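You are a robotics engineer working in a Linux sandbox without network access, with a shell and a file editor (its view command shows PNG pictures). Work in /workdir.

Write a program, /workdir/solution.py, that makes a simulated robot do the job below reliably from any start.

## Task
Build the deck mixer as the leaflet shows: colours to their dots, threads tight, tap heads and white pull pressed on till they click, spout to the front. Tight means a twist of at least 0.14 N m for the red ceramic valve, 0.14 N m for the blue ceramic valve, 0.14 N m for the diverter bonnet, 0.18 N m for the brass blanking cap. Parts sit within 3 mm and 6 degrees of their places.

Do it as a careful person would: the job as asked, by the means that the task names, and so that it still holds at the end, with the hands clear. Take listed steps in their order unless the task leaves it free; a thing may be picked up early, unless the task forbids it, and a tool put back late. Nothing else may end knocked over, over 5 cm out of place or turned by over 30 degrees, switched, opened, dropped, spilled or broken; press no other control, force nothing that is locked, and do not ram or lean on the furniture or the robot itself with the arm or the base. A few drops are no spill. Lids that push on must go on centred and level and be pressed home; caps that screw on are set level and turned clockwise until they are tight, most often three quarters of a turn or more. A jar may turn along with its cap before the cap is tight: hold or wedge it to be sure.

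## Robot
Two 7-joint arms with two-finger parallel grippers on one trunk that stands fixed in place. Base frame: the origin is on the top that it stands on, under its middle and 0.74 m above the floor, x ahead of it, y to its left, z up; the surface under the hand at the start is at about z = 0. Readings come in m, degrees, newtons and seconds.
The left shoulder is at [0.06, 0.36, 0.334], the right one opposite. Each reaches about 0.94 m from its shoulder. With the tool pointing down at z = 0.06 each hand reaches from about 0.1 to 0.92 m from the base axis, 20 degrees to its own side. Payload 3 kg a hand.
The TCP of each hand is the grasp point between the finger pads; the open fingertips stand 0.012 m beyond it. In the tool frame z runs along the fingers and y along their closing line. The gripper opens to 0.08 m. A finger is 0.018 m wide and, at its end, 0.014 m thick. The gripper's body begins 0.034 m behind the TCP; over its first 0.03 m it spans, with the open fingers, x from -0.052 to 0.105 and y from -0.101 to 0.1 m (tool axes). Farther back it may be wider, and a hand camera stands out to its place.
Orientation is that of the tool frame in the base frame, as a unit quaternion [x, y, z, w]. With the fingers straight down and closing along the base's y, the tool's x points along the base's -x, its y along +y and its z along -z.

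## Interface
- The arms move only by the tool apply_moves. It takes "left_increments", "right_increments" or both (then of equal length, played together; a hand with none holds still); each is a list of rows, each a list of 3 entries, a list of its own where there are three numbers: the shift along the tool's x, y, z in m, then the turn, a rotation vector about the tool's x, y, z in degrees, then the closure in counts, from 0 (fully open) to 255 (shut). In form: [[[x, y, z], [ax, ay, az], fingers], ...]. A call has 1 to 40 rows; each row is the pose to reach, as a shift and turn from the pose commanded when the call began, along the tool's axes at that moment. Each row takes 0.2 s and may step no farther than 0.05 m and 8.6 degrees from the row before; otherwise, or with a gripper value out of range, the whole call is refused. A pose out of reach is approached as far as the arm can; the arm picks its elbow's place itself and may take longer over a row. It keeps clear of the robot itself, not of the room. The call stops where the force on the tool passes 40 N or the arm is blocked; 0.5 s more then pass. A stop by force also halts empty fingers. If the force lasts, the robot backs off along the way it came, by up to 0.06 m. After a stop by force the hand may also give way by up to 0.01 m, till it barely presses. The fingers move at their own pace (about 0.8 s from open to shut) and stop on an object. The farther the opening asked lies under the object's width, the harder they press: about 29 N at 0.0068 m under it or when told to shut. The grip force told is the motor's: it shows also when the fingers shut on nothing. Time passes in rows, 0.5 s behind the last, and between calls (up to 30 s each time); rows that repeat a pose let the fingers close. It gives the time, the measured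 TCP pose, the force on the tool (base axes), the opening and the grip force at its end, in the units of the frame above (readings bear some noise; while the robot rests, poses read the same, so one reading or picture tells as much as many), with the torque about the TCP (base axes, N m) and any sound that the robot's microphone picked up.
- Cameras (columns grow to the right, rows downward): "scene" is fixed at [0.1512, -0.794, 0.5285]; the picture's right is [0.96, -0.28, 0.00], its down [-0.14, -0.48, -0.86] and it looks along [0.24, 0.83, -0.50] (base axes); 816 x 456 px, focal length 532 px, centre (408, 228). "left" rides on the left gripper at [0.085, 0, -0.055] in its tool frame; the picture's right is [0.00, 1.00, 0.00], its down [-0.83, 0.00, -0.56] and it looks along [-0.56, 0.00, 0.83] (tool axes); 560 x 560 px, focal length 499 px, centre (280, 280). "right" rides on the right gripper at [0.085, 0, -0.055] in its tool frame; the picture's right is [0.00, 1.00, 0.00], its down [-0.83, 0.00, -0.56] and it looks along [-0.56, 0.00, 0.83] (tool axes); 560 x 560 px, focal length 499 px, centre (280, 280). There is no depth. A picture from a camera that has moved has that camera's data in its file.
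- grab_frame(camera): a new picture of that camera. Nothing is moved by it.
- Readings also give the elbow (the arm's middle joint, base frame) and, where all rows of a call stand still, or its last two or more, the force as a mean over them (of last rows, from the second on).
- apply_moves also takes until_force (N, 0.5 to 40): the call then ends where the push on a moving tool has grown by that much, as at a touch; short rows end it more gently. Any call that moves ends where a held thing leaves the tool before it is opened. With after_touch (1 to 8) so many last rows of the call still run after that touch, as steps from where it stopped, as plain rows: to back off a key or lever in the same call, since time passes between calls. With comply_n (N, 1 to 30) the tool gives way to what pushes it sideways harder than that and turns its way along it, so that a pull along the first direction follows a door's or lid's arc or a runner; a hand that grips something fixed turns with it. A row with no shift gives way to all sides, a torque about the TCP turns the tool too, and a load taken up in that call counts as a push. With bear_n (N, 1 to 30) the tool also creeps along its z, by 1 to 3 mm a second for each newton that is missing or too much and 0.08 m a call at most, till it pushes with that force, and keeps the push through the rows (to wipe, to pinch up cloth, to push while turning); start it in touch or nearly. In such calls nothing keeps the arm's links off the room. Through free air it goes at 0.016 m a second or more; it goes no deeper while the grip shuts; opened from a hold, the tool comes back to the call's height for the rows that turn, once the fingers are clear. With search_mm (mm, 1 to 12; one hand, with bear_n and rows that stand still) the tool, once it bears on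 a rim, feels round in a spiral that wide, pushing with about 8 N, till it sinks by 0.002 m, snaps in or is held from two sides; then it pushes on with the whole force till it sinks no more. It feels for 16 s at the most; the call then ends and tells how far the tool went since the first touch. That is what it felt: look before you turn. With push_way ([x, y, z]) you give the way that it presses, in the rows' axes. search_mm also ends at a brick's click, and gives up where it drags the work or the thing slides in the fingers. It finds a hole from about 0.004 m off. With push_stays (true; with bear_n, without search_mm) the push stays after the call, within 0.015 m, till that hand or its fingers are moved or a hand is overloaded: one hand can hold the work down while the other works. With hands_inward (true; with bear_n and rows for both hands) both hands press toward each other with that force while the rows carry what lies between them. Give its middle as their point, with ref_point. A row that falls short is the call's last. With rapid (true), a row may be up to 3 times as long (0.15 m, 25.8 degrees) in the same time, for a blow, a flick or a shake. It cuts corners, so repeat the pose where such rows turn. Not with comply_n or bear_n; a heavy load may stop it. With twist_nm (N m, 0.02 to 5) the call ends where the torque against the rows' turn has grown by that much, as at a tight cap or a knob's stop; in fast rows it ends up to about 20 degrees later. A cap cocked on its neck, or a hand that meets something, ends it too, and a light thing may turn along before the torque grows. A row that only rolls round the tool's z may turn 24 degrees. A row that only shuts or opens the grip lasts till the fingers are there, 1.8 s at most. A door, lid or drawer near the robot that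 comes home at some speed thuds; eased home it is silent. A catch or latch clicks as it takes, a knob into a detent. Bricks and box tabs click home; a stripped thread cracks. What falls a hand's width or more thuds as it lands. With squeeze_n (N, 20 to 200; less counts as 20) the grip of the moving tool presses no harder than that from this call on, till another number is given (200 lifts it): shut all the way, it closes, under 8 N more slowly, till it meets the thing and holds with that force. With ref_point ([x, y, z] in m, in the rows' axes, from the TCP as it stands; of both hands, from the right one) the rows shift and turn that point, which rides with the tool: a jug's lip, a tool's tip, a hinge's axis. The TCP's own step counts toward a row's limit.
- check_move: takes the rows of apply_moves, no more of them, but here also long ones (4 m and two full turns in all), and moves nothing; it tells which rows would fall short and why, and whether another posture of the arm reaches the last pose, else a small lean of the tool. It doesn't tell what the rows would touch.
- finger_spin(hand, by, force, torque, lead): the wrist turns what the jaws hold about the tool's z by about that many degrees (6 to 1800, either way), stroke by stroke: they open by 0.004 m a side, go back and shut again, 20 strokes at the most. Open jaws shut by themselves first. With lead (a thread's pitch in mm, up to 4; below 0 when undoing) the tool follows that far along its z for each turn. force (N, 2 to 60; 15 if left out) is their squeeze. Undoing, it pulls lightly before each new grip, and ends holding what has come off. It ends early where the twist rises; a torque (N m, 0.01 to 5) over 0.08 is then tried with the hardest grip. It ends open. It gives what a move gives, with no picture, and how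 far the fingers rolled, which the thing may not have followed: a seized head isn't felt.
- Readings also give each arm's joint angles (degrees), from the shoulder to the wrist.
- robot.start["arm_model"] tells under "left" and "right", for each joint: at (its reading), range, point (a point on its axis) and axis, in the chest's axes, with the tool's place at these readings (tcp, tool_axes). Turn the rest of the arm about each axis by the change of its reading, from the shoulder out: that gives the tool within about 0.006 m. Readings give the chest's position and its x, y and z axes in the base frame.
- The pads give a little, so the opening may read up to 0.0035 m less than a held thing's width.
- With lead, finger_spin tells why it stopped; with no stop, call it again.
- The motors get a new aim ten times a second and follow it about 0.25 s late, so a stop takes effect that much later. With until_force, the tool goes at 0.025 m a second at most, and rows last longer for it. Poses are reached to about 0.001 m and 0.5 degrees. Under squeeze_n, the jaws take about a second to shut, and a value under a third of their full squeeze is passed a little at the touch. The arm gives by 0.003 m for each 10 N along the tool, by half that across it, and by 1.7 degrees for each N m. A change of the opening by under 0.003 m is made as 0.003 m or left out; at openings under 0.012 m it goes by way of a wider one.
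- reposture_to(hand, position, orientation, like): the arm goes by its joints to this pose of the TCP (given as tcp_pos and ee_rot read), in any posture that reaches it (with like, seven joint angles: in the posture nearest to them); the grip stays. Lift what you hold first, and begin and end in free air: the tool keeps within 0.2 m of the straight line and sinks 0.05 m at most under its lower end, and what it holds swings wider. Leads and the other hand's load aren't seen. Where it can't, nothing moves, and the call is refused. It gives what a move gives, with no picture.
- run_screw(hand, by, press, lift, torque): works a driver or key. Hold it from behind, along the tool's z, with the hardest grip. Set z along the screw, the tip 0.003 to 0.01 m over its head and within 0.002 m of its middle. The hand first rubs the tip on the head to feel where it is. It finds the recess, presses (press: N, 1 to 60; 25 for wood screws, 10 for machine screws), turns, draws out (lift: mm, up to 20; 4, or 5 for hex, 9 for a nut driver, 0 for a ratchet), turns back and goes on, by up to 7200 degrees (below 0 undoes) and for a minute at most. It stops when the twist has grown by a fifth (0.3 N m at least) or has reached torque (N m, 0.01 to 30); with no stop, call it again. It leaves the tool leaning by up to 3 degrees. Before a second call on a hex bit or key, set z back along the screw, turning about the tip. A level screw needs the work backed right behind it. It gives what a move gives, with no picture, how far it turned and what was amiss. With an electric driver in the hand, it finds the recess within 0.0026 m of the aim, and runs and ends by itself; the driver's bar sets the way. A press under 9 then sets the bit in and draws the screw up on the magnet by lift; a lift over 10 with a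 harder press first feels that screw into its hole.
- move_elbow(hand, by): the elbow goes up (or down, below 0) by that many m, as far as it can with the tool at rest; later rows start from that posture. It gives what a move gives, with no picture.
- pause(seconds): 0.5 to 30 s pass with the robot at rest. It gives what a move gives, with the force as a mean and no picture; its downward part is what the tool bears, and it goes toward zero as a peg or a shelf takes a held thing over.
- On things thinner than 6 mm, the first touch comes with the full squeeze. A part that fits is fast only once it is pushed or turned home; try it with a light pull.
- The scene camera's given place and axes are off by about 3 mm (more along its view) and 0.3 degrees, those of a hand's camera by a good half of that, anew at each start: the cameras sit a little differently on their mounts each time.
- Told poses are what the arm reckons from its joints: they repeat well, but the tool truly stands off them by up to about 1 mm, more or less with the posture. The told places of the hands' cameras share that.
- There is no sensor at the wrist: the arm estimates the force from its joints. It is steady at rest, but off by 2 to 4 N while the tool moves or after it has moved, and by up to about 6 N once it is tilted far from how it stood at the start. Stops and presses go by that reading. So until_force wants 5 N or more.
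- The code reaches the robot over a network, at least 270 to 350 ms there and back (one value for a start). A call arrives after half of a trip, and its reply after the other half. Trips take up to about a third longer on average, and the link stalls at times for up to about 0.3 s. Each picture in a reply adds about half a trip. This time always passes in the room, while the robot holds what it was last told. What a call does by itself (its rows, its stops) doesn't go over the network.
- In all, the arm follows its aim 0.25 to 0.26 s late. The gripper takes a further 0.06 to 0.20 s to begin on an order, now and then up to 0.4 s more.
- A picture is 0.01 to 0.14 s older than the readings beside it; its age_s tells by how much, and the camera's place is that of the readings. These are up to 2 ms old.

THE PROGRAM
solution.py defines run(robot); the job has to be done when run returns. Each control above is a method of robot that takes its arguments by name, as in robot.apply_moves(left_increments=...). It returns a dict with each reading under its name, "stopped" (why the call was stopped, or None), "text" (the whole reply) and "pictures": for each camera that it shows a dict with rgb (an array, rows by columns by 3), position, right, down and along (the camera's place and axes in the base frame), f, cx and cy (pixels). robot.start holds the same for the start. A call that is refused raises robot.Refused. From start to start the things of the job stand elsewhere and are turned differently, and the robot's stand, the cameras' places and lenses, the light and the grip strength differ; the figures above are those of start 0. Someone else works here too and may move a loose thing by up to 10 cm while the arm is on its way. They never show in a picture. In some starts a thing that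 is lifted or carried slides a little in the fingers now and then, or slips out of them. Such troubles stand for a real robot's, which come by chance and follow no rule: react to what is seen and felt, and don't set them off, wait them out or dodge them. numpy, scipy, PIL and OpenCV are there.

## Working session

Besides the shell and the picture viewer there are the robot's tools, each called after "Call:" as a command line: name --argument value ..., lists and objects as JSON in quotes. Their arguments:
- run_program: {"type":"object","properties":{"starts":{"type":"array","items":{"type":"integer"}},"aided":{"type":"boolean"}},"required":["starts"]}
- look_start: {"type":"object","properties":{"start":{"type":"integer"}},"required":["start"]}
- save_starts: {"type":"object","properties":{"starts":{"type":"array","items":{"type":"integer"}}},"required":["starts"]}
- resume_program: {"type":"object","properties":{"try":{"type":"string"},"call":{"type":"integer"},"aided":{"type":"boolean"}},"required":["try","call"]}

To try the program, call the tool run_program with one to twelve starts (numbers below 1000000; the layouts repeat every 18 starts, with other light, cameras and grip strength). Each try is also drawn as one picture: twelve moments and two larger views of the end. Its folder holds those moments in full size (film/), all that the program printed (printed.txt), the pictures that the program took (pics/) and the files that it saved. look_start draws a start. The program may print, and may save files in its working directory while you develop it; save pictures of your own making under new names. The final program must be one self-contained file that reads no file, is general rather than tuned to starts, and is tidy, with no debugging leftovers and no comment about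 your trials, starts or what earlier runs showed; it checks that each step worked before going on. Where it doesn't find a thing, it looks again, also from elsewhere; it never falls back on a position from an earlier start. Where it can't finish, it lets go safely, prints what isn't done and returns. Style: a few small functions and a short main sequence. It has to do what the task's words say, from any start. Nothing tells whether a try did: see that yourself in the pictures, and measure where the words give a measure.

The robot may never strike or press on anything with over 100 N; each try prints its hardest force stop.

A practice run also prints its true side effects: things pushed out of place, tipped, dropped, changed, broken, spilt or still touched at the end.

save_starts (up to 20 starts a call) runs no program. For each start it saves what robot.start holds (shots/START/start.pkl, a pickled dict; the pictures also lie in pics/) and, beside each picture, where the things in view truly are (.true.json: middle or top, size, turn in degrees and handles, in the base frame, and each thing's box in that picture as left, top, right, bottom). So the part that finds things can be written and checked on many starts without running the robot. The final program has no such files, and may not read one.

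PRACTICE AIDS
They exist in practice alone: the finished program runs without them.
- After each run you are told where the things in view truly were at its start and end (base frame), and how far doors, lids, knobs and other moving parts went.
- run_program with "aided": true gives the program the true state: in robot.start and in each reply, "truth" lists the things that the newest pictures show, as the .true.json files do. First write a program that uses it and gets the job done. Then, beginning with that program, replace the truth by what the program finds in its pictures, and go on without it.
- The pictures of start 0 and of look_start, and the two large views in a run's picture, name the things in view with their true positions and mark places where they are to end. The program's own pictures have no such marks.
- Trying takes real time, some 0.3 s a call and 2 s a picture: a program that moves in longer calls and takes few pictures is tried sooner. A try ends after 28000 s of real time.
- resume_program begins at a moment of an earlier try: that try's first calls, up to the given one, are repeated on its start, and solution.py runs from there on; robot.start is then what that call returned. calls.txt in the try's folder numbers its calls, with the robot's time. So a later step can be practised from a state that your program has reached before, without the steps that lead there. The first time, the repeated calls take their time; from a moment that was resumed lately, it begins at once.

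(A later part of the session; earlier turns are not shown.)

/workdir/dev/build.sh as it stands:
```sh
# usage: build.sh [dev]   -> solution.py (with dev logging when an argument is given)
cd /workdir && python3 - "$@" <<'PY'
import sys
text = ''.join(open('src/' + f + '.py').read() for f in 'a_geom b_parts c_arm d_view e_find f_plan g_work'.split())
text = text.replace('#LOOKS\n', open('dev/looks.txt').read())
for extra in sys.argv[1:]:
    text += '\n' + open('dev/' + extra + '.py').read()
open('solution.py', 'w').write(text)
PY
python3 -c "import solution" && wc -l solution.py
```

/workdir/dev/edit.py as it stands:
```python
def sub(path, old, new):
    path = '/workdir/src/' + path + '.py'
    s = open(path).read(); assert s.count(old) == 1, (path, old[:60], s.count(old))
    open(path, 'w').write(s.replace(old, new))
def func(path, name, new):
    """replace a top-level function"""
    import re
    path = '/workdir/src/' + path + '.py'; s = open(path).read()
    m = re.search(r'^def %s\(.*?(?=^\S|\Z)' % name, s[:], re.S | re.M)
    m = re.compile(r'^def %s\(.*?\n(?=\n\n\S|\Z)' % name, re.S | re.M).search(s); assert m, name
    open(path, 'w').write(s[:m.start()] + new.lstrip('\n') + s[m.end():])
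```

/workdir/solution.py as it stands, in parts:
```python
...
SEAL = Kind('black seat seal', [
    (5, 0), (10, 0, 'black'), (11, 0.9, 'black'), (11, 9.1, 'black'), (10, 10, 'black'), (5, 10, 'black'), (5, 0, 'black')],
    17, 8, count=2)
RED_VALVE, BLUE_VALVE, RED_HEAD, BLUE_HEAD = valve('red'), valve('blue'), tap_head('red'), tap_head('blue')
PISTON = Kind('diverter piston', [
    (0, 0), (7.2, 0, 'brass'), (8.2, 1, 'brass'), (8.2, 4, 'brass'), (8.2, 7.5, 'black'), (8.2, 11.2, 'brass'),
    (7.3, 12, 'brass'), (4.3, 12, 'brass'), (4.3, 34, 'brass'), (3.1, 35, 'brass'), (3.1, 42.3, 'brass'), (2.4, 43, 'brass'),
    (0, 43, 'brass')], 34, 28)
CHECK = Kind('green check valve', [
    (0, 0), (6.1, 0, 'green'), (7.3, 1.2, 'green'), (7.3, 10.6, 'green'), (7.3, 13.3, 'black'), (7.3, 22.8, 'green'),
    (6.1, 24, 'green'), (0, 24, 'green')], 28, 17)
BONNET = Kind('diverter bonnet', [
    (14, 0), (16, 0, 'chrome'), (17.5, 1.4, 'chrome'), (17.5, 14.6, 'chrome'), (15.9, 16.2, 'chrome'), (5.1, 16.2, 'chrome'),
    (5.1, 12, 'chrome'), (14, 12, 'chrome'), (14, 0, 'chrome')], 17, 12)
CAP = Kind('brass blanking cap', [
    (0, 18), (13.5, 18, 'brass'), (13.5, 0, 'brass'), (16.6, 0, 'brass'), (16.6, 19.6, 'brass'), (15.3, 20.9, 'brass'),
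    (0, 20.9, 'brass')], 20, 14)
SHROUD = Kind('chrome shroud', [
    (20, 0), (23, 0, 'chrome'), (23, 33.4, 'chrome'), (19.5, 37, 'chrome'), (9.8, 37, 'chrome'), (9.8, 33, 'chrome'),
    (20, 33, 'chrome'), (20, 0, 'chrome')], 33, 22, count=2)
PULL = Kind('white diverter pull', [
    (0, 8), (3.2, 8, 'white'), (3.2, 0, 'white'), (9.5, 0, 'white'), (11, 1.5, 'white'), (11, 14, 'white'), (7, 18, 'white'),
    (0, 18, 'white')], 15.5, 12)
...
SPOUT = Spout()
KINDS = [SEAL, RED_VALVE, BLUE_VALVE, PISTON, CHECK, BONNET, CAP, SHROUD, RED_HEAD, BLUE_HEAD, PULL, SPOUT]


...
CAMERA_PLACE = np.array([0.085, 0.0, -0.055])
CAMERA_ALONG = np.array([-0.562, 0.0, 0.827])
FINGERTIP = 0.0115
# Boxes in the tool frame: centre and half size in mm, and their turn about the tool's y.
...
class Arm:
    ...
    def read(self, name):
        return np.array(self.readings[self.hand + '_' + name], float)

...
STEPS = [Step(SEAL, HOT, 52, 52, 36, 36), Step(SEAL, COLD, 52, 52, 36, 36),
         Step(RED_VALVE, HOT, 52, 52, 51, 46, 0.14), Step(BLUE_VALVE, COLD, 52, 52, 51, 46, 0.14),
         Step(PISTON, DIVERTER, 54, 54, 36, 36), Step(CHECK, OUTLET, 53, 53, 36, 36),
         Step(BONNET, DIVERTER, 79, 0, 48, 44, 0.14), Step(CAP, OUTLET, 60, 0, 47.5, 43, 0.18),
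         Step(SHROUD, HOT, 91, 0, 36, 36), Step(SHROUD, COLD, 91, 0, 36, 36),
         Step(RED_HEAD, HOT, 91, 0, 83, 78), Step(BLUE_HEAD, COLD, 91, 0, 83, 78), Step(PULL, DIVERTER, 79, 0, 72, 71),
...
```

```bash
cd /workdir; sh dev/build.sh; python3 - <<'EOF'
import ast, re, collections
src = open('solution.py').read(); tree = ast.parse(src)
loads = collections.Counter([n.id for n in ast.walk(tree) if isinstance(n, ast.Name) and isinstance(n.ctx, ast.Load)] + [n.attr for n in ast.walk(tree) if isinstance(n, ast.Attribute) and isinstance(n.ctx, ast.Load)])
defs = [n.name for n in ast.walk(tree) if isinstance(n, (ast.FunctionDef, ast.ClassDef))]
defs += [t.id for n in tree.body if isinstance(n, ast.Assign) for x in n.targets for t in ast.walk(x) if isinstance(t, ast.Name)]
defs += [n.attr for n in ast.walk(tree) if isinstance(n, ast.Attribute) and isinstance(n.ctx, ast.Store)]
print('unused', sorted({d for d in defs if not loads[d]}))
print('io', re.findall(r'.*(?:open\(|pickle|truth|imwrite|\.save).*', src))
print('longest', max(map(len, src.splitlines())))
EOF
grep -n "count" solution.py | head -20; grep -n "KINDS\|CAMERA_ALONG" dev/fake.py dev/truth.py dev/v1n.py | cut -c1-140; head -5 solution.py
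```

```text
1820 solution.py
unused ['CAMERA_ALONG', 'KINDS', 'run']
io []
longest 135
63:def ring(radius, height, count):
64:    a = np.linspace(0, 2 * np.pi, count, endpoint=False)
65:    return np.c_[radius * np.cos(a), radius * np.sin(a), np.full(count, height)]
92:    def __init__(self, name, outline, grip=0, side_grip=0, count=1):
93:        self.name, self.count = name, count
108:    def cover(self, count=2500):
112:        for (a, b, material), n in zip(self.faces, np.int32(count * areas / areas.sum() + 0.5)):
161:    17, 8, count=2)
178:    (20, 33, 'chrome'), (20, 0, 'chrome')], 33, 22, count=2)
543:    def stay(self, count, **options):
544:        return self.rows([(np.zeros(3), np.zeros(3))] * count, **options)
584:    def postures(self, poses, count=24):
587:        q = EASY_POSTURE + self.random.uniform(-1, 1, (count, 7)) * [90, 60, 110, 35, 150, 50, 130]
589:        cost, least = np.zeros(count), np.full(count, 1.0)
938:    count = sum(view.clear[view.cells(points)] for view in views)
939:    return sum(view.odds(points, channel) for view in views) / np.maximum(count, 1)
953:def best_views(views, point, count=4):
957:                  key=lambda view: angle(point - view.eye, view.axes[2]))[:count]
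1148:        if score < 60 or not apart or sum(other.kind is part.kind for other in parts) == wanted.count(part.kind):
1648:    count = len(bench.fitted)
dev/fake.py:35:        for kind in KINDS:
dev/fake.py:76:        P = dict(rgb=np.zeros((56, 56, 3), np.uint8), position=p + R @ CAMERA_PLACE, right=R[:, 1], along=R @ CAMERA_ALONG, d
dev/truth.py:3:def kind_of(name): return next((k for k in KINDS if k.name == name), None)
from collections import namedtuple
from copy import copy
from functools import cached_property
from operator import itemgetter
```

```bash
cd /workdir; cat > /tmp/ed.py <<'EOF'
exec(open('/workdir/dev/edit.py').read())
sub('a_geom', "from collections import namedtuple\n", '''"""Builds the deck mixer.

The hands' cameras find the mixer body and the parts. Step by step an arm then takes a part, stands it upright if need be,
fits it, screws or presses it home and checks the result. The job itself is in the last section.
"""
from collections import namedtuple
''')
sub('c_arm', "CAMERA_ALONG = np.array([-0.562, 0.0, 0.827])\n", "")
sub('b_parts', "KINDS = [SEAL, RED_VALVE, BLUE_VALVE, PISTON, CHECK, BONNET, CAP, SHROUD, RED_HEAD, BLUE_HEAD, PULL, SPOUT]\n", "")
sub('b_parts', "side_grip=0, count=1):\n        self.name, self.count = name, count\n", "side_grip=0):\n        self.name = name\n")
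sub('b_parts', "17, 8, count=2)", "17, 8)")
sub('b_parts', "33, 22, count=2)", "33, 22)")
EOF
python3 /tmp/ed.py
grep -n "\.count\b" src/*.py dev/fake.py dev/truth.py | cut -c1-160
# the dev tools keep their own copies of the removed names
python3 - <<'EOF'
extra = "KINDS = list(dict.fromkeys(s.kind for s in STEPS)); CAMERA_ALONG = np.array([-0.562, 0.0, 0.827])\nfor _k in KINDS: _k.count = sum(s.kind is _k for s in STEPS)\n"
for f in ('dev/trace.py', 'dev/truth.py'):
    s = open(f).read().split('\n', 1); open(f, 'w').write(s[0] + '\n' + extra + s[1])
EOF
sh dev/build.sh; mkdir -p dev/old/src_041 && cp src/*.py solution.py dev/old/src_041/; md5sum solution.py; tail -16 solution.py
```

```text
src/e_find.py:225:        if score < 60 or not apart or sum(other.kind is part.kind for other in parts) == wanted.count(part.kind):
dev/fake.py:36:            while sum(p.kind is kind for p in s.b.loose) < kind.count:
1823 solution.py
b4bc9bc744fed6cc77b807d27ec0a43a  solution.py
            print(f'standing back: {trouble}')


def run(robot):
    bench, readings = Bench(), dict(robot.start)
    bench.arms = [Arm(robot, hand, readings, bench) for hand in ('left', 'right')]
    for arm in bench.arms:  # up over the leaflet, and back from it
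        high = arm.p * [1, 1, 0] + UP * 0.36
        arm.way_out = [(high, arm.R), (np.minimum(high, [0.46, 1, 1]), arm.R)]
    for number, step in enumerate(STEPS):
        if not carry_out(bench, number, step):
            print('Not done:', ', '.join(step.kind.name for step in STEPS[number:]))
            break
    else:
        print('The mixer is built.')
    stand_back(bench)
```

Call:
run_program --starts '[225,219,229,232,220,221,222,228,233,223]' --aided false

```text
start 225: the program ran to its end; ended at 3403 s after 1748 calls; force stops 0; side effects: none; picture: runs/041_start225/film.png
truly, at the start (base frame, m): chrome mixer body middle [0.317, -0.195, 0.034], turned -90.0 degrees; black seat seal middle [0.172, -0.039, 0.005], turned 175.0 degrees; chrome shroud middle [0.194, 0.048, 0.023], turned 169.0 degrees; black seat seal middle [0.208, -0.594, 0.005], turned 119.0 degrees; chrome shroud middle [0.399, -0.615, 0.019], turned 93.0 degrees; diverter piston middle [0.441, -0.169, 0.028], turned -158.0 degrees; green check valve middle [0.426, -0.288, 0.018], turned 92.0 degrees; swivel spout middle [0.391, -0.5, 0.068], turned -90.0 degrees; red ceramic valve middle [0.31, -0.57, 0.012], turned -5.0 degrees; red tap head middle [0.33, 0.09, 0.019], turned -90.0 degrees; blue ceramic valve middle [0.204, 0.124, 0.019], turned -161.0 degrees; blue tap head middle [0.255, -0.515, 0.019], turned -90.0 degrees; diverter bonnet middle [0.5, 0.053, 0.011], turned 55.0 degrees; white diverter pull middle [0.4, 0.12, 0.015], turned -124.0 degrees; brass blanking cap middle [0.424, -0.243, 0.017], turned 82.0 degrees; mixer leaflet middle [0.606, -0.224, 0.133], turned -92.0 degrees
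truly, at the end (base frame, m): chrome mixer body middle [0.314, -0.195, 0.034], turned -90.0 degrees; chrome shroud middle [0.297, -0.095, 0.055], turned 30.0 degrees; chrome shroud middle [0.297, -0.294, 0.055], turned -126.0 degrees; diverter piston middle [0.339, -0.159, 0.057], turned -128.0 degrees; swivel spout middle [0.248, -0.195, 0.099], turned -90.0 degrees; red tap head middle [0.298, -0.095, 0.091], turned -79.0 degrees; blue tap head middle [0.298, -0.295, 0.091], turned 176.0 degrees; diverter bonnet middle [0.34, -0.159, 0.052], turned 45.0 degrees; white diverter pull middle [0.339, -0.159, 0.08], turned -140.0 degrees; brass blanking cap middle [0.34, -0.231, 0.053], turned -142.0 degrees
brass blanking cap: it slipped out of the fingers
brass blanking cap: the brass blanking cap is not where it was
chrome shroud: it slipped out of the fingers
blue tap head: it slipped out of the fingers
blue tap head: it slipped out of the fingers
blue tap head: it slipped out of the fingers
swivel spout: the mixer body is not where it was
The mixer is built.

start 219: the program ran to its end; ended at 3988 s after 2062 calls; force stops 0; side effects: none; picture: runs/041_start219/film.png
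truly, at the start (base frame, m): chrome mixer body middle [0.317, -0.195, 0.034], turned -90.0 degrees; black seat seal middle [0.22, -0.046, 0.011], turned -122.0 degrees; black seat seal middle [0.19, -0.576, 0.005], turned 2.0 degrees; chrome shroud middle [0.502, -0.509, 0.022], turned -84.0 degrees; diverter piston middle [0.465, -0.281, 0.028], turned -125.0 degrees; green check valve middle [0.388, -0.107, 0.018], turned 90.0 degrees; swivel spout middle [0.391, -0.5, 0.068], turned -90.0 degrees; red ceramic valve middle [0.319, -0.579, 0.013], turned 14.0 degrees; red tap head middle [0.33, 0.09, 0.019], turned -90.0 degrees; blue ceramic valve middle [0.267, 0.093, 0.019], turned 11.0 degrees; blue tap head middle [0.255, -0.515, 0.019], turned -90.0 degrees; diverter bonnet middle [0.507, 0.205, 0.008], turned 17.0 degrees; white diverter pull middle [0.415, 0.11, 0.015], turned -90.0 degrees; brass blanking cap middle [0.415, -0.415, 0.017], turned -90.0 degrees; mixer leaflet middle [0.61, -0.202, 0.133], turned -90.0 degrees; green parts board middle [0.345, -0.195, 0.015], turned -90.0 degrees
truly, at the end (base frame, m): chrome mixer body middle [0.316, -0.196, 0.034], turned -90.0 degrees; chrome shroud middle [0.3, -0.097, 0.055], turned -155.0 degrees; chrome shroud middle [0.3, -0.296, 0.055], turned -91.0 degrees; swivel spout middle [0.337, -0.223, 0.035], turned 42.0 degrees; red tap head middle [0.3, -0.096, 0.091], turned -103.0 degrees; blue tap head middle [0.3, -0.296, 0.091], turned 14.0 degrees; diverter bonnet middle [0.342, -0.16, 0.052], turned 30.0 degrees; white diverter pull middle [0.342, -0.161, 0.08], turned -60.0 degrees; brass blanking cap middle [0.342, -0.232, 0.053], turned -57.0 degrees
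chrome shroud: it slipped out of the fingers
swivel spout: the mixer body is not where it was
swivel spout: the swivel spout is not to be seen in its place
swivel spout: no swivel spout is to be seen
swivel spout: no swivel spout is to be seen
swivel spout: no arm has a clear way to the swivel spout
swivel spout: no arm has a clear way to the swivel spout
swivel spout: no swivel spout is to be seen
swivel spout: no swivel spout is to be seen
swivel spout: no arm has a clear way to the swivel spout
Not done: swivel spout

start 229: the program ran to its end; ended at 2360 s after 1228 calls; force stops 0; side effects: none; picture: runs/041_start229/film.png
truly, at the start (base frame, m): chrome mixer body middle [0.317, -0.195, 0.034], turned -90.0 degrees; black seat seal middle [0.337, 0.022, 0.011], turned 108.0 degrees; black seat seal middle [0.174, -0.58, 0.005], turned -136.0 degrees; chrome shroud middle [0.383, -0.603, 0.019], turned -77.0 degrees; diverter piston middle [0.476, 0.012, 0.028], turned -170.0 degrees; green check valve middle [0.475, -0.089, 0.018], turned -153.0 degrees; swivel spout middle [0.391, -0.5, 0.068], turned -90.0 degrees; red ceramic valve middle [0.281, -0.59, 0.013], turned -86.0 degrees; red tap head middle [0.33, 0.09, 0.019], turned -90.0 degrees; blue tap head middle [0.255, -0.515, 0.019], turned -90.0 degrees; diverter bonnet middle [0.476, 0.163, 0.012], turned 167.0 degrees; white diverter pull middle [0.419, 0.072, 0.015], turned -34.0 degrees; brass blanking cap middle [0.436, -0.366, 0.017], turned -96.0 degrees; mixer leaflet middle [0.612, -0.111, 0.133], turned -89.0 degrees; green parts board middle [0.345, -0.195, 0.015], turned -90.0 degrees
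truly, at the end (base frame, m): chrome mixer body middle [0.317, -0.195, 0.034], turned -90.0 degrees; chrome shroud middle [0.302, -0.094, 0.055], turned -25.0 degrees; chrome shroud middle [0.3, -0.294, 0.055], turned -17.0 degrees; diverter piston middle [0.343, -0.159, 0.057], turned -166.0 degrees; swivel spout middle [0.251, -0.194, 0.098], turned -90.0 degrees; red tap head middle [0.301, -0.094, 0.091], turned -32.0 degrees; blue tap head middle [0.299, -0.294, 0.091], turned 136.0 degrees; diverter bonnet middle [0.343, -0.159, 0.052], turned 153.0 degrees; white diverter pull middle [0.343, -0.159, 0.08], turned -64.0 degrees; brass blanking cap middle [0.342, -0.231, 0.053], turned -122.0 degrees
red ceramic valve: the red ceramic valve is not where it was
The mixer is built.

start 232: the program ran to its end; ended at 2177 s after 1176 calls; force stops 0; side effects: none; picture: runs/041_start232/film.png
truly, at the start (base frame, m): chrome mixer body middle [0.317, -0.195, 0.034], turned -90.0 degrees; chrome shroud middle [0.192, 0.039, 0.022], turned -76.0 degrees; black seat seal middle [0.187, -0.579, 0.005], turned -58.0 degrees; chrome shroud middle [0.352, -0.611, 0.019], turned -37.0 degrees; diverter piston middle [0.472, -0.007, 0.028], turned 109.0 degrees; green check valve middle [0.404, -0.2, 0.018], turned -95.0 degrees; swivel spout middle [0.391, -0.5, 0.068], turned -90.0 degrees; red ceramic valve middle [0.255, -0.445, 0.029], turned -90.0 degrees; red tap head middle [0.33, 0.09, 0.019], turned -90.0 degrees; blue tap head middle [0.255, -0.515, 0.019], turned -90.0 degrees; diverter bonnet middle [0.44, 0.233, 0.008], turned 145.0 degrees; white diverter pull middle [0.415, 0.12, 0.015], turned -27.0 degrees; brass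 blanking cap middle [0.463, -0.162, 0.017], turned 17.0 degrees; mixer leaflet middle [0.613, -0.198, 0.133], turned -93.0 degrees; green parts board middle [0.345, -0.195, 0.015], turned -90.0 degrees
truly, at the end (base frame, m): chrome mixer body middle [0.315, -0.195, 0.034], turned -91.0 degrees; chrome shroud middle [0.3, -0.094, 0.055], turned -31.0 degrees; chrome shroud middle [0.297, -0.294, 0.055], turned 143.0 degrees; diverter piston middle [0.341, -0.159, 0.057], turned 154.0 degrees; swivel spout middle [0.249, -0.194, 0.098], turned -91.0 degrees; red tap head middle [0.3, -0.094, 0.091], turned -45.0 degrees; blue tap head middle [0.298, -0.294, 0.091], turned 59.0 degrees; diverter bonnet middle [0.341, -0.159, 0.052], turned 161.0 degrees; white diverter pull middle [0.341, -0.159, 0.08], turned 3.0 degrees; brass blanking cap middle [0.34, -0.231, 0.053], turned 27.0 degrees
truly, parts that move: boot dryer key slides from 0 (shut) to 4 (open) mm: -0 at the start, -0 to -0 on the way, -0 at the end
blue tap head: it slipped out of the fingers
The mixer is built.

start 220: the program ran to its end; ended at 2373 s after 1238 calls; force stops 0; side effects: none; picture: runs/041_start220/film.png
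truly, at the start (base frame, m): chrome mixer body middle [0.267, -0.045, 0.034], turned -90.0 degrees; black seat seal middle [0.179, 0.165, 0.011], turned -172.0 degrees; chrome shroud middle [0.264, 0.159, 0.025], turned 33.0 degrees; black seat seal middle [0.205, -0.23, 0.011], turned -90.0 degrees; chrome shroud middle [0.389, -0.282, 0.025], turned 15.0 degrees; diverter piston middle [0.375, -0.101, 0.028], turned -24.0 degrees; green check valve middle [0.405, -0.209, 0.018], turned 37.0 degrees; swivel spout middle [0.341, -0.35, 0.068], turned -90.0 degrees; red ceramic valve middle [0.328, -0.463, 0.013], turned 151.0 degrees; red tap head middle [0.28, 0.24, 0.019], turned -90.0 degrees; blue ceramic valve middle [0.183, 0.301, 0.019], turned 126.0 degrees; blue tap head middle [0.205, -0.365, 0.019], turned -90.0 degrees; diverter bonnet middle [0.447, 0.226, 0.012], turned 116.0 degrees; white diverter pull middle [0.385, 0.24, 0.015], turned -176.0 degrees; brass blanking cap middle [0.365, 0.039, 0.017], turned 42.0 degrees; mixer leaflet middle [0.559, -0.05, 0.133], turned -89.0 degrees
truly, at the end (base frame, m): chrome mixer body middle [0.266, -0.044, 0.034], turned -90.0 degrees; chrome shroud middle [0.25, 0.055, 0.055], turned -26.0 degrees; chrome shroud middle [0.248, -0.144, 0.055], turned 102.0 degrees; diverter piston middle [0.292, -0.008, 0.057], turned 61.0 degrees; swivel spout middle [0.2, -0.044, 0.098], turned -90.0 degrees; red tap head middle [0.25, 0.056, 0.091], turned -180.0 degrees; blue tap head middle [0.249, -0.144, 0.091], turned 149.0 degrees; diverter bonnet middle [0.291, -0.008, 0.052], turned 114.0 degrees; white diverter pull middle [0.292, -0.008, 0.08], turned 95.0 degrees; brass blanking cap middle [0.291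, -0.08, 0.053], turned 166.0 degrees
blue ceramic valve: it slipped out of the fingers
The mixer is built.

start 221: the program ran to its end; ended at 2079 s after 1096 calls; force stops 0; side effects: none; picture: runs/041_start221/film.png
truly, at the start (base frame, m): chrome mixer body middle [0.316, 0.005, 0.034], turned -90.0 degrees; black seat seal middle [0.279, 0.209, 0.011], turned 57.0 degrees; black seat seal middle [0.255, -0.18, 0.011], turned -90.0 degrees; chrome shroud middle [0.44, -0.425, 0.019], turned 71.0 degrees; diverter piston middle [0.43, 0.124, 0.028], turned -109.0 degrees; green check valve middle [0.407, -0.106, 0.018], turned 81.0 degrees; swivel spout middle [0.391, -0.3, 0.068], turned -90.0 degrees; red ceramic valve middle [0.252, -0.389, 0.013], turned -111.0 degrees; red tap head middle [0.33, 0.29, 0.019], turned -90.0 degrees; blue tap head middle [0.255, -0.315, 0.019], turned -90.0 degrees; diverter bonnet middle [0.384, 0.436, 0.008], turned -112.0 degrees; white diverter pull middle [0.415, 0.31, 0.015], turned -90.0 degrees; brass blanking cap middle [0.453, -0.005, 0.017], turned -75.0 degrees; mixer leaflet middle [0.605, 0.001, 0.133], turned -91.0 degrees; green parts board middle [0.345, 0.005, 0.015], turned -90.0 degrees
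truly, at the end (base frame, m): chrome mixer body middle [0.317, 0.005, 0.034], turned -91.0 degrees; chrome shroud middle [0.302, 0.106, 0.055], turned -133.0 degrees; chrome shroud middle [0.299, -0.094, 0.055], turned 101.0 degrees; swivel spout middle [0.251, 0.006, 0.098], turned -91.0 degrees; red tap head middle [0.302, 0.105, 0.091], turned -148.0 degrees; blue tap head middle [0.299, -0.095, 0.091], turned 49.0 degrees; diverter bonnet middle [0.343, 0.041, 0.052], turned -153.0 degrees; white diverter pull middle [0.343, 0.041, 0.08], turned -152.0 degrees; brass blanking cap middle [0.342, -0.031, 0.053], turned -131.0 degrees
brass blanking cap: it slipped out of the fingers
The mixer is built.

start 222: the program ran to its end; ended at 2118 s after 1114 calls; force stops 0; side effects: none; picture: runs/041_start222/film.png
truly, at the start (base frame, m): chrome mixer body middle [0.266, 0.055, 0.034], turned -90.0 degrees; black seat seal middle [0.123, 0.235, 0.005], turned 73.0 degrees; chrome shroud middle [0.201, 0.267, 0.025], turned 179.0 degrees; black seat seal middle [0.205, -0.13, 0.011], turned -90.0 degrees; chrome shroud middle [0.28, -0.145, 0.025], turned -90.0 degrees; diverter piston middle [0.325, 0.223, 0.028], turned -15.0 degrees; green check valve middle [0.382, 0.091, 0.018], turned -147.0 degrees; swivel spout middle [0.341, -0.25, 0.068], turned -90.0 degrees; red ceramic valve middle [0.205, -0.195, 0.029], turned -90.0 degrees; red tap head middle [0.28, 0.34, 0.019], turned -90.0 degrees; blue ceramic valve middle [0.177, 0.359, 0.019], turned -45.0 degrees; blue tap head middle [0.205, -0.265, 0.019], turned -90.0 degrees; diverter bonnet middle [0.461, 0.326, 0.008], turned 75.0 degrees; white diverter pull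 middle [0.365, 0.36, 0.015], turned -90.0 degrees; brass blanking cap middle [0.409, -0.123, 0.017], turned -26.0 degrees; mixer leaflet middle [0.557, 0.009, 0.133], turned -89.0 degrees
truly, at the end (base frame, m): chrome mixer body middle [0.265, 0.055, 0.034], turned -90.0 degrees; chrome shroud middle [0.25, 0.155, 0.055], turned 60.0 degrees; chrome shroud middle [0.248, -0.045, 0.055], turned -45.0 degrees; swivel spout middle [0.2, 0.057, 0.099], turned -91.0 degrees; red tap head middle [0.249, 0.155, 0.091], turned -150.0 degrees; blue tap head middle [0.248, -0.045, 0.091], turned 30.0 degrees; diverter bonnet middle [0.291, 0.091, 0.052], turned 29.0 degrees; white diverter pull middle [0.291, 0.092, 0.08], turned -148.0 degrees; brass blanking cap middle [0.29, 0.019, 0.053], turned -84.0 degrees
blue ceramic valve: the blue ceramic valve is not in the fingers as it should be
The mixer is built.

start 228: the program ran to its end; ended at 1835 s after 962 calls; force stops 0; side effects: none; picture: runs/041_start228/film.png
truly, at the start (base frame, m): chrome mixer body middle [0.267, -0.045, 0.034], turned -90.0 degrees; black seat seal middle [0.164, 0.127, 0.011], turned -122.0 degrees; chrome shroud middle [0.227, 0.14, 0.025], turned 36.0 degrees; black seat seal middle [0.205, -0.23, 0.011], turned -90.0 degrees; chrome shroud middle [0.28, -0.245, 0.025], turned -90.0 degrees; diverter piston middle [0.431, -0.173, 0.028], turned -25.0 degrees; swivel spout middle [0.341, -0.35, 0.068], turned -90.0 degrees; red ceramic valve middle [0.205, -0.295, 0.029], turned -90.0 degrees; red tap head middle [0.28, 0.24, 0.019], turned -90.0 degrees; blue ceramic valve middle [0.195, 0.297, 0.019], turned -124.0 degrees; blue tap head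 middle [0.205, -0.365, 0.019], turned -90.0 degrees; diverter bonnet middle [0.283, 0.372, 0.008], turned -142.0 degrees; white diverter pull middle [0.365, 0.26, 0.015], turned -90.0 degrees; brass blanking cap middle [0.401, -0.064, 0.017], turned -158.0 degrees; mixer leaflet middle [0.56, -0.045, 0.133], turned -90.0 degrees; boot dryer key middle [0.586, 0.69, 0.19], slid to -0.0 (shut 0.0, open 0.004)
truly, at the end (base frame, m): chrome mixer body middle [0.266, -0.045, 0.034], turned -91.0 degrees; chrome shroud middle [0.251, 0.056, 0.055], turned -39.0 degrees; chrome shroud middle [0.248, -0.145, 0.055], turned -15.0 degrees; diverter piston middle [0.291, -0.009, 0.057], turned -12.0 degrees; swivel spout middle [0.2, -0.045, 0.099], turned -90.0 degrees; red tap head middle [0.25, 0.055, 0.091], turned -165.0 degrees; blue tap head middle [0.248, -0.145, 0.091], turned 104.0 degrees; diverter bonnet middle [0.292, -0.009, 0.052], turned -179.0 degrees; white diverter pull middle [0.291, -0.009, 0.08], turned -120.0 degrees; brass blanking cap middle [0.291, -0.081, 0.053], turned 174.0 degrees
truly, parts that move: boot dryer key slides from 0 (shut) to 4 (open) mm: -0 at the start, -0 to -0 on the way, -0 at the end
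The mixer is built.

start 233: the program ran to its end; ended at 2842 s after 1496 calls; force stops 0; side effects: none; picture: runs/041_start233/film.png
truly, at the start (base frame, m): chrome mixer body middle [0.307, -0.106, 0.034], turned -89.0 degrees; black seat seal middle [0.188, 0.089, 0.009], turned 62.0 degrees; chrome shroud middle [0.317, 0.094, 0.025], turned -89.0 degrees; black seat seal middle [0.249, -0.292, 0.011], turned -89.0 degrees; chrome shroud middle [0.494, -0.398, 0.022], turned 94.0 degrees; diverter piston middle [0.501, 0.011, 0.015], turned -101.0 degrees; green check valve middle [0.493, -0.3, 0.007], turned 105.0 degrees; swivel spout middle [0.388, -0.409, 0.068], turned -89.0 degrees; red ceramic valve middle [0.251, -0.357, 0.029], turned -89.0 degrees; red tap head middle [0.315, 0.179, 0.019], turned -89.0 degrees; blue ceramic valve middle [0.197, 0.191, 0.019], turned -107.0 degrees; blue tap head middle [0.252, -0.427, 0.019], turned -89.0 degrees; diverter bonnet middle [0.327, 0.344, 0.008], turned 21.0 degrees; white diverter pull middle [0.399, 0.201, 0.015], turned -89.0 degrees; brass blanking cap middle [0.444, -0.059, 0.017], turned 163.0 degrees; mixer leaflet middle [0.612, -0.041, 0.133], turned -87.0 degrees
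truly, at the end (base frame, m): chrome mixer body middle [0.307, -0.106, 0.034], turned -89.0 degrees; chrome shroud middle [0.29, -0.006, 0.055], turned -29.0 degrees; chrome shroud middle [0.291, -0.206, 0.055], turned -40.0 degrees; diverter piston middle [0.333, -0.07, 0.057], turned 44.0 degrees; swivel spout middle [0.241, -0.106, 0.098], turned -89.0 degrees; red tap head middle [0.29, -0.006, 0.092], turned -165.0 degrees; blue tap head middle [0.292, -0.206, 0.091], turned 40.0 degrees; diverter bonnet middle [0.332, -0.07, 0.052], turned -50.0 degrees; white diverter pull middle [0.333, -0.07, 0.08], turned -59.0 degrees; brass blanking cap middle [0.333, -0.142, 0.053], turned 149.0 degrees
diverter piston: it slipped out of the fingers
green check valve: it slipped out of the fingers
green check valve: the green check valve is not where it was
blue tap head: it slipped out of the fingers
The mixer is built.

start 223: the program ran to its end; ended at 2256 s after 1221 calls; force stops 0; side effects: none; picture: runs/041_start223/film.png
truly, at the start (base frame, m): chrome mixer body middle [0.316, -0.045, 0.034], turned -90.0 degrees; black seat seal middle [0.255, 0.165, 0.011], turned 176.0 degrees; chrome shroud middle [0.185, 0.196, 0.022], turned -180.0 degrees; black seat seal middle [0.255, -0.23, 0.011], turned -90.0 degrees; chrome shroud middle [0.33, -0.245, 0.025], turned -90.0 degrees; diverter piston middle [0.399, -0.171, 0.028], turned -7.0 degrees; green check valve middle [0.482, 0.042, 0.018], turned -158.0 degrees; swivel spout middle [0.391, -0.35, 0.068], turned -90.0 degrees; red ceramic valve middle [0.298, -0.421, 0.013], turned -97.0 degrees; red tap head middle [0.33, 0.24, 0.019], turned -90.0 degrees; blue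 ceramic valve middle [0.265, 0.227, 0.019], turned 172.0 degrees; blue tap head middle [0.255, -0.365, 0.019], turned -90.0 degrees; diverter bonnet middle [0.468, 0.227, 0.014], turned -81.0 degrees; white diverter pull middle [0.415, 0.26, 0.015], turned -90.0 degrees; brass blanking cap middle [0.403, 0.059, 0.017], turned -39.0 degrees; mixer leaflet middle [0.617, -0.067, 0.133], turned -90.0 degrees
truly, at the end (base frame, m): chrome mixer body middle [0.316, -0.045, 0.034], turned -91.0 degrees; chrome shroud middle [0.3, 0.056, 0.055], turned -135.0 degrees; chrome shroud middle [0.298, -0.145, 0.055], turned -45.0 degrees; diverter piston middle [0.342, -0.009, 0.057], turned 68.0 degrees; swivel spout middle [0.251, -0.046, 0.099], turned -89.0 degrees; red tap head middle [0.301, 0.055, 0.091], turned -135.0 degrees; blue tap head middle [0.298, -0.145, 0.091], turned 103.0 degrees; diverter bonnet middle [0.342, -0.009, 0.052], turned -104.0 degrees; white diverter pull middle [0.342, -0.009, 0.08], turned -75.0 degrees; brass blanking cap middle [0.341, -0.081, 0.053], turned 93.0 degrees
diverter bonnet: it slipped out of the fingers
chrome shroud: it slipped out of the fingers
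The mixer is built.
```

```bash
cd /workdir; md5sum solution.py; ls runs/041_start219 runs/041_start219/film; ls runs/041_start219/pics | wc -l; cat runs/041_start219/printed.txt; grep -n grab_frame runs/041_start219/calls.txt | awk '{print NR-1, $2, $1}' | awk '$2>1900' | awk '{printf "%s:%s(%s) ", $1, $2, $3}' | cut -c1-5000
```

```text
b4bc9bc744fed6cc77b807d27ec0a43a  solution.py
runs/041_start219:
calls.txt
film
film.png
pics
printed.txt
solution.py

runs/041_start219/film:
00_0s.png
01_98s.png
02_161s.png
03_359s.png
04_684s.png
05_1045s.png
06_1288s.png
07_1760s.png
08_2403s.png
09_3112s.png
10_3449s.png
11_3988s.png
854
chrome shroud: it slipped out of the fingers
swivel spout: the mixer body is not where it was
swivel spout: the swivel spout is not to be seen in its place
swivel spout: no swivel spout is to be seen
swivel spout: no swivel spout is to be seen
swivel spout: no arm has a clear way to the swivel spout
swivel spout: no arm has a clear way to the swivel spout
swivel spout: no swivel spout is to be seen
swivel spout: no swivel spout is to be seen
swivel spout: no arm has a clear way to the swivel spout
Not done: swivel spout
112:1916.4(1000:1000) 113:1927.6(1007:1007) 114:1937.5(1014:1014) 115:1938.1(1015:1015) 116:1956.8(1022:1022) 117:1970.1(1030:1030) 118:1981.4(1037:1037) 119:1988.4(1043:1043) 120:1989.1(1044:1044) 121:2007.6(1051:1051) 122:2013.7(1056:1056) 123:2032.3(1065:1065) 124:2056.2(1074:1074) 125:2058.6(1076:1076) 126:2062.9(1079:1079) 127:2076.0(1087:1087) 128:2128.3(1110:1110) 129:2139.6(1117:1117) 130:2149.6(1124:1124) 131:2150.2(1125:1125) 132:2162.8(1131:1131) 133:2171.2(1137:1137) 134:2186.9(1145:1145) 135:2200.0(1152:1152) 136:2210.9(1159:1159) 137:2218.4(1165:1165) 138:2219.1(1166:1166) 139:2239.2(1173:1173) 140:2246.3(1179:1179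) 141:2262.3(1187:1187) 142:2279.7(1197:1197) 143:2282.1(1199:1199) 144:2286.4(1202:1202) 145:2309.5(1216:1216) 146:2311.9(1218:1218) 147:2361.7(1242:1242) 148:2364.1(1244:1244) 149:2368.4(1247:1247) 150:2384.1(1254:1254) 151:2386.8(1256:1256) 152:2389.6(1258:1258) 153:2392.4(1260:1260) 154:2394.9(1262:1262) 155:2397.8(1264:1264) 156:2400.7(1266:1266) 157:2403.6(1268:1268) 158:2417.1(1275:1275) 159:2419.9(1277:1277) 160:2422.7(1279:1279) 161:2425.5(1281:1281) 162:2428.3(1283:1283) 163:2431.1(1285:1285) 164:2434.0(1287:1287) 165:2436.8(1289:1289) 166:2464.8(1294:1294) 167:2467.1(1296:1296) 168:2471.4(1299:1299) 169:2495.4(1314:1314) 170:2497.8(1316:1316) 171:2502.0(1319:1319) 172:2538.7(1336:1336) 173:2566.8(1349:1349) 174:2569.2(1351:1351) 175:2573.5(1354:1354) 176:2598.2(1362:1362) 177:2600.5(1364:1364) 178:2604.8(1367:1367) 179:2621.3(1377:1377) 180:2623.7(1379:1379) 181:2628.0(1382:1382) 182:2643.7(1389:1389) 183:2646.5(1391:1391) 184:2649.4(1393:1393) 185:2652.3(1395:1395) 186:2655.1(1397:1397) 187:2657.9(1399:1399) 188:2660.7(1401:1401) 189:2663.4(1403:1403) 190:2676.7(1410:1410) 191:2679.6(1412:1412) 192:2682.3(1414:1414) 193:2685.1(1416:1416) 194:2687.7(1418:1418) 195:2690.5(1420:1420) 196:2693.3(1422:1422) 197:2696.2(1424:1424) 198:2728.5(1431:1431) 199:2731.3(1433:1433) 200:2734.1(1435:1435) 201:2736.8(1437:1437) 202:2739.4(1439:1439) 203:2742.2(1441:1441) 204:2745.1(1443:1443) 205:2748.1(1445:1445) 206:2760.7(1452:1452) 207:2763.5(1454:1454) 208:2766.3(1456:1456) 209:2769.1(1458:1458) 210:2772.5(1460:1460) 211:2775.4(1462:1462) 212:2778.1(1464:1464) 213:2780.9(1466:1466) 214:2816.9(1476:1476) 215:2819.3(1478:1478) 216:2823.6(1481:1481) 217:2839.6(1488:1488) 218:2842.4(1490:1490) 219:2845.1(1492:1492) 220:2848.0(1494:1494) 221:2851.3(1496:1496) 222:2854.2(1498:1498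) 223:2857.1(1500:1500) 224:2859.9(1502:1502) 225:2872.9(1509:1509) 226:2875.7(1511:1511) 227:2878.6(1513:1513) 228:2881.3(1515:1515) 229:2884.1(1517:1517) 230:2886.8(1519:1519) 231:2889.6(1521:1521) 232:2892.4(1523:1523) 233:2924.4(1530:1530) 234:2927.2(1532:1532) 235:2930.1(1534:1534) 236:2932.8(1536:1536) 237:2935.6(1538:1538) 238:2938.4(1540:1540) 239:2941.2(1542:1542) 240:2944.1(1544:1544) 241:2956.5(1551:1551) 242:2959.2(1553:1553) 243:2962.0(1555:1555) 244:2964.8(1557:1557) 245:2967.4(1559:1559) 246:2970.2(1561:1561) 247:2973.0(1563:1563) 248:2975.9(1565:1565) 249:3012.1(1575:1575) 250:3014.6(1577:1577) 251:3018.8(1580:1580) 252:3035.1(1587:1587) 253:3037.9(1589:1589) 254:3040.7(1591:1591) 255:3043.4(1593:1593) 256:3046.8(1595:1595) 257:3049.7(1597:1597) 258:3052.4(1599:1599) 259:3055.5(1601:1601) 260:3068.3(1608:1608) 261:3071.1(1610:1610) 262:3073.8(1612:1612) 263:3076.6(1614:1614) 264:3079.4(1616:1616) 265:3082.2(1618:1618) 266:3084.9(1620:1620) 267:3087.8(1622:1622) 268:3117.4(1629:1629) 269:3120.2(1631:1631) 270:3122.9(1633:1633) 271:3125.7(1635:1635) 272:3128.5(1637:1637) 273:3131.3(1639:1639) 274:3134.2(1641:1641) 275:3136.9(1643:1643) 276:3149.9(1650:1650) 277:3152.8(1652:1652) 278:3155.6(1654:1654) 279:3158.3(1656:1656) 280:3161.2(1658:1658) 281:3164.0(1660:1660) 282:3166.8(1662:1662) 283:3169.6(1664:1664) 284:3207.3(1673:1673) 285:3209.7(1675:1675) 286:3213.9(1678:1678) 287:3230.4(1685:1685) 288:3233.4(1687:1687) 289:3236.2(1689:1689) 290:3239.0(1691:1691) 291:3241.5(1693:1693) 292:3244.3(1695:1695) 293:3247.1(1697:1697) 294:3250.1(1699:1699) 295:3262.2(1706:1706) 296:3265.0(1708:1708) 297:3267.8(1710:1710) 298:3270.5(1712:1712) 299:3273.2(1714:1714) 300:3276.1(1716:1716) 301:3279.0(1718:1718) 302:3281.7(1720:1720) 303:3315.0(1727:1727) 304:3318.0(1729:1729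) 305:3320.8(1731:1731) 306:3323.6(1733:1733) 307:3326.9(1735:1735) 308:3329.8(1737:1737) 309:3332.6(1739:1739) 310:3335.4(1741:1741) 311:3347.9(1748:1748) 312:3350.7(1750:1750) 313:3353.6(1752:1752) 314:3356.3(1754:1754) 315:3358.9(1756:1756) 316:3361.8(1758:1758) 317:3364.6(1760:1760) 318:3367.4(1762:1762) 319:3401.7(1772:1772) 320:3404.2(1774:1774) 321:3408.5(1777:1777) 322:3424.7(1785:1785) 323:3427.6(1787:1787) 324:3430.5(1789:1789) 325:3433.5(1791:1791) 326:3436.1(1793:1793) 327:3438.8(1795:1795) 328:3441.6(1797:1797) 329:3444.4(1799:1799) 330:3456.6(1806:1806) 331:3459.4(1808:1808) 332:3462.1(1810:1810) 333:3465.1(1812:1812) 334:3467.8(1814:1814) 335:3470.7(1816:1816) 336:3473.7(1818:1818) 337:3476.5(1820:1820) 338:3507.1(1827:1827) 339:35
```

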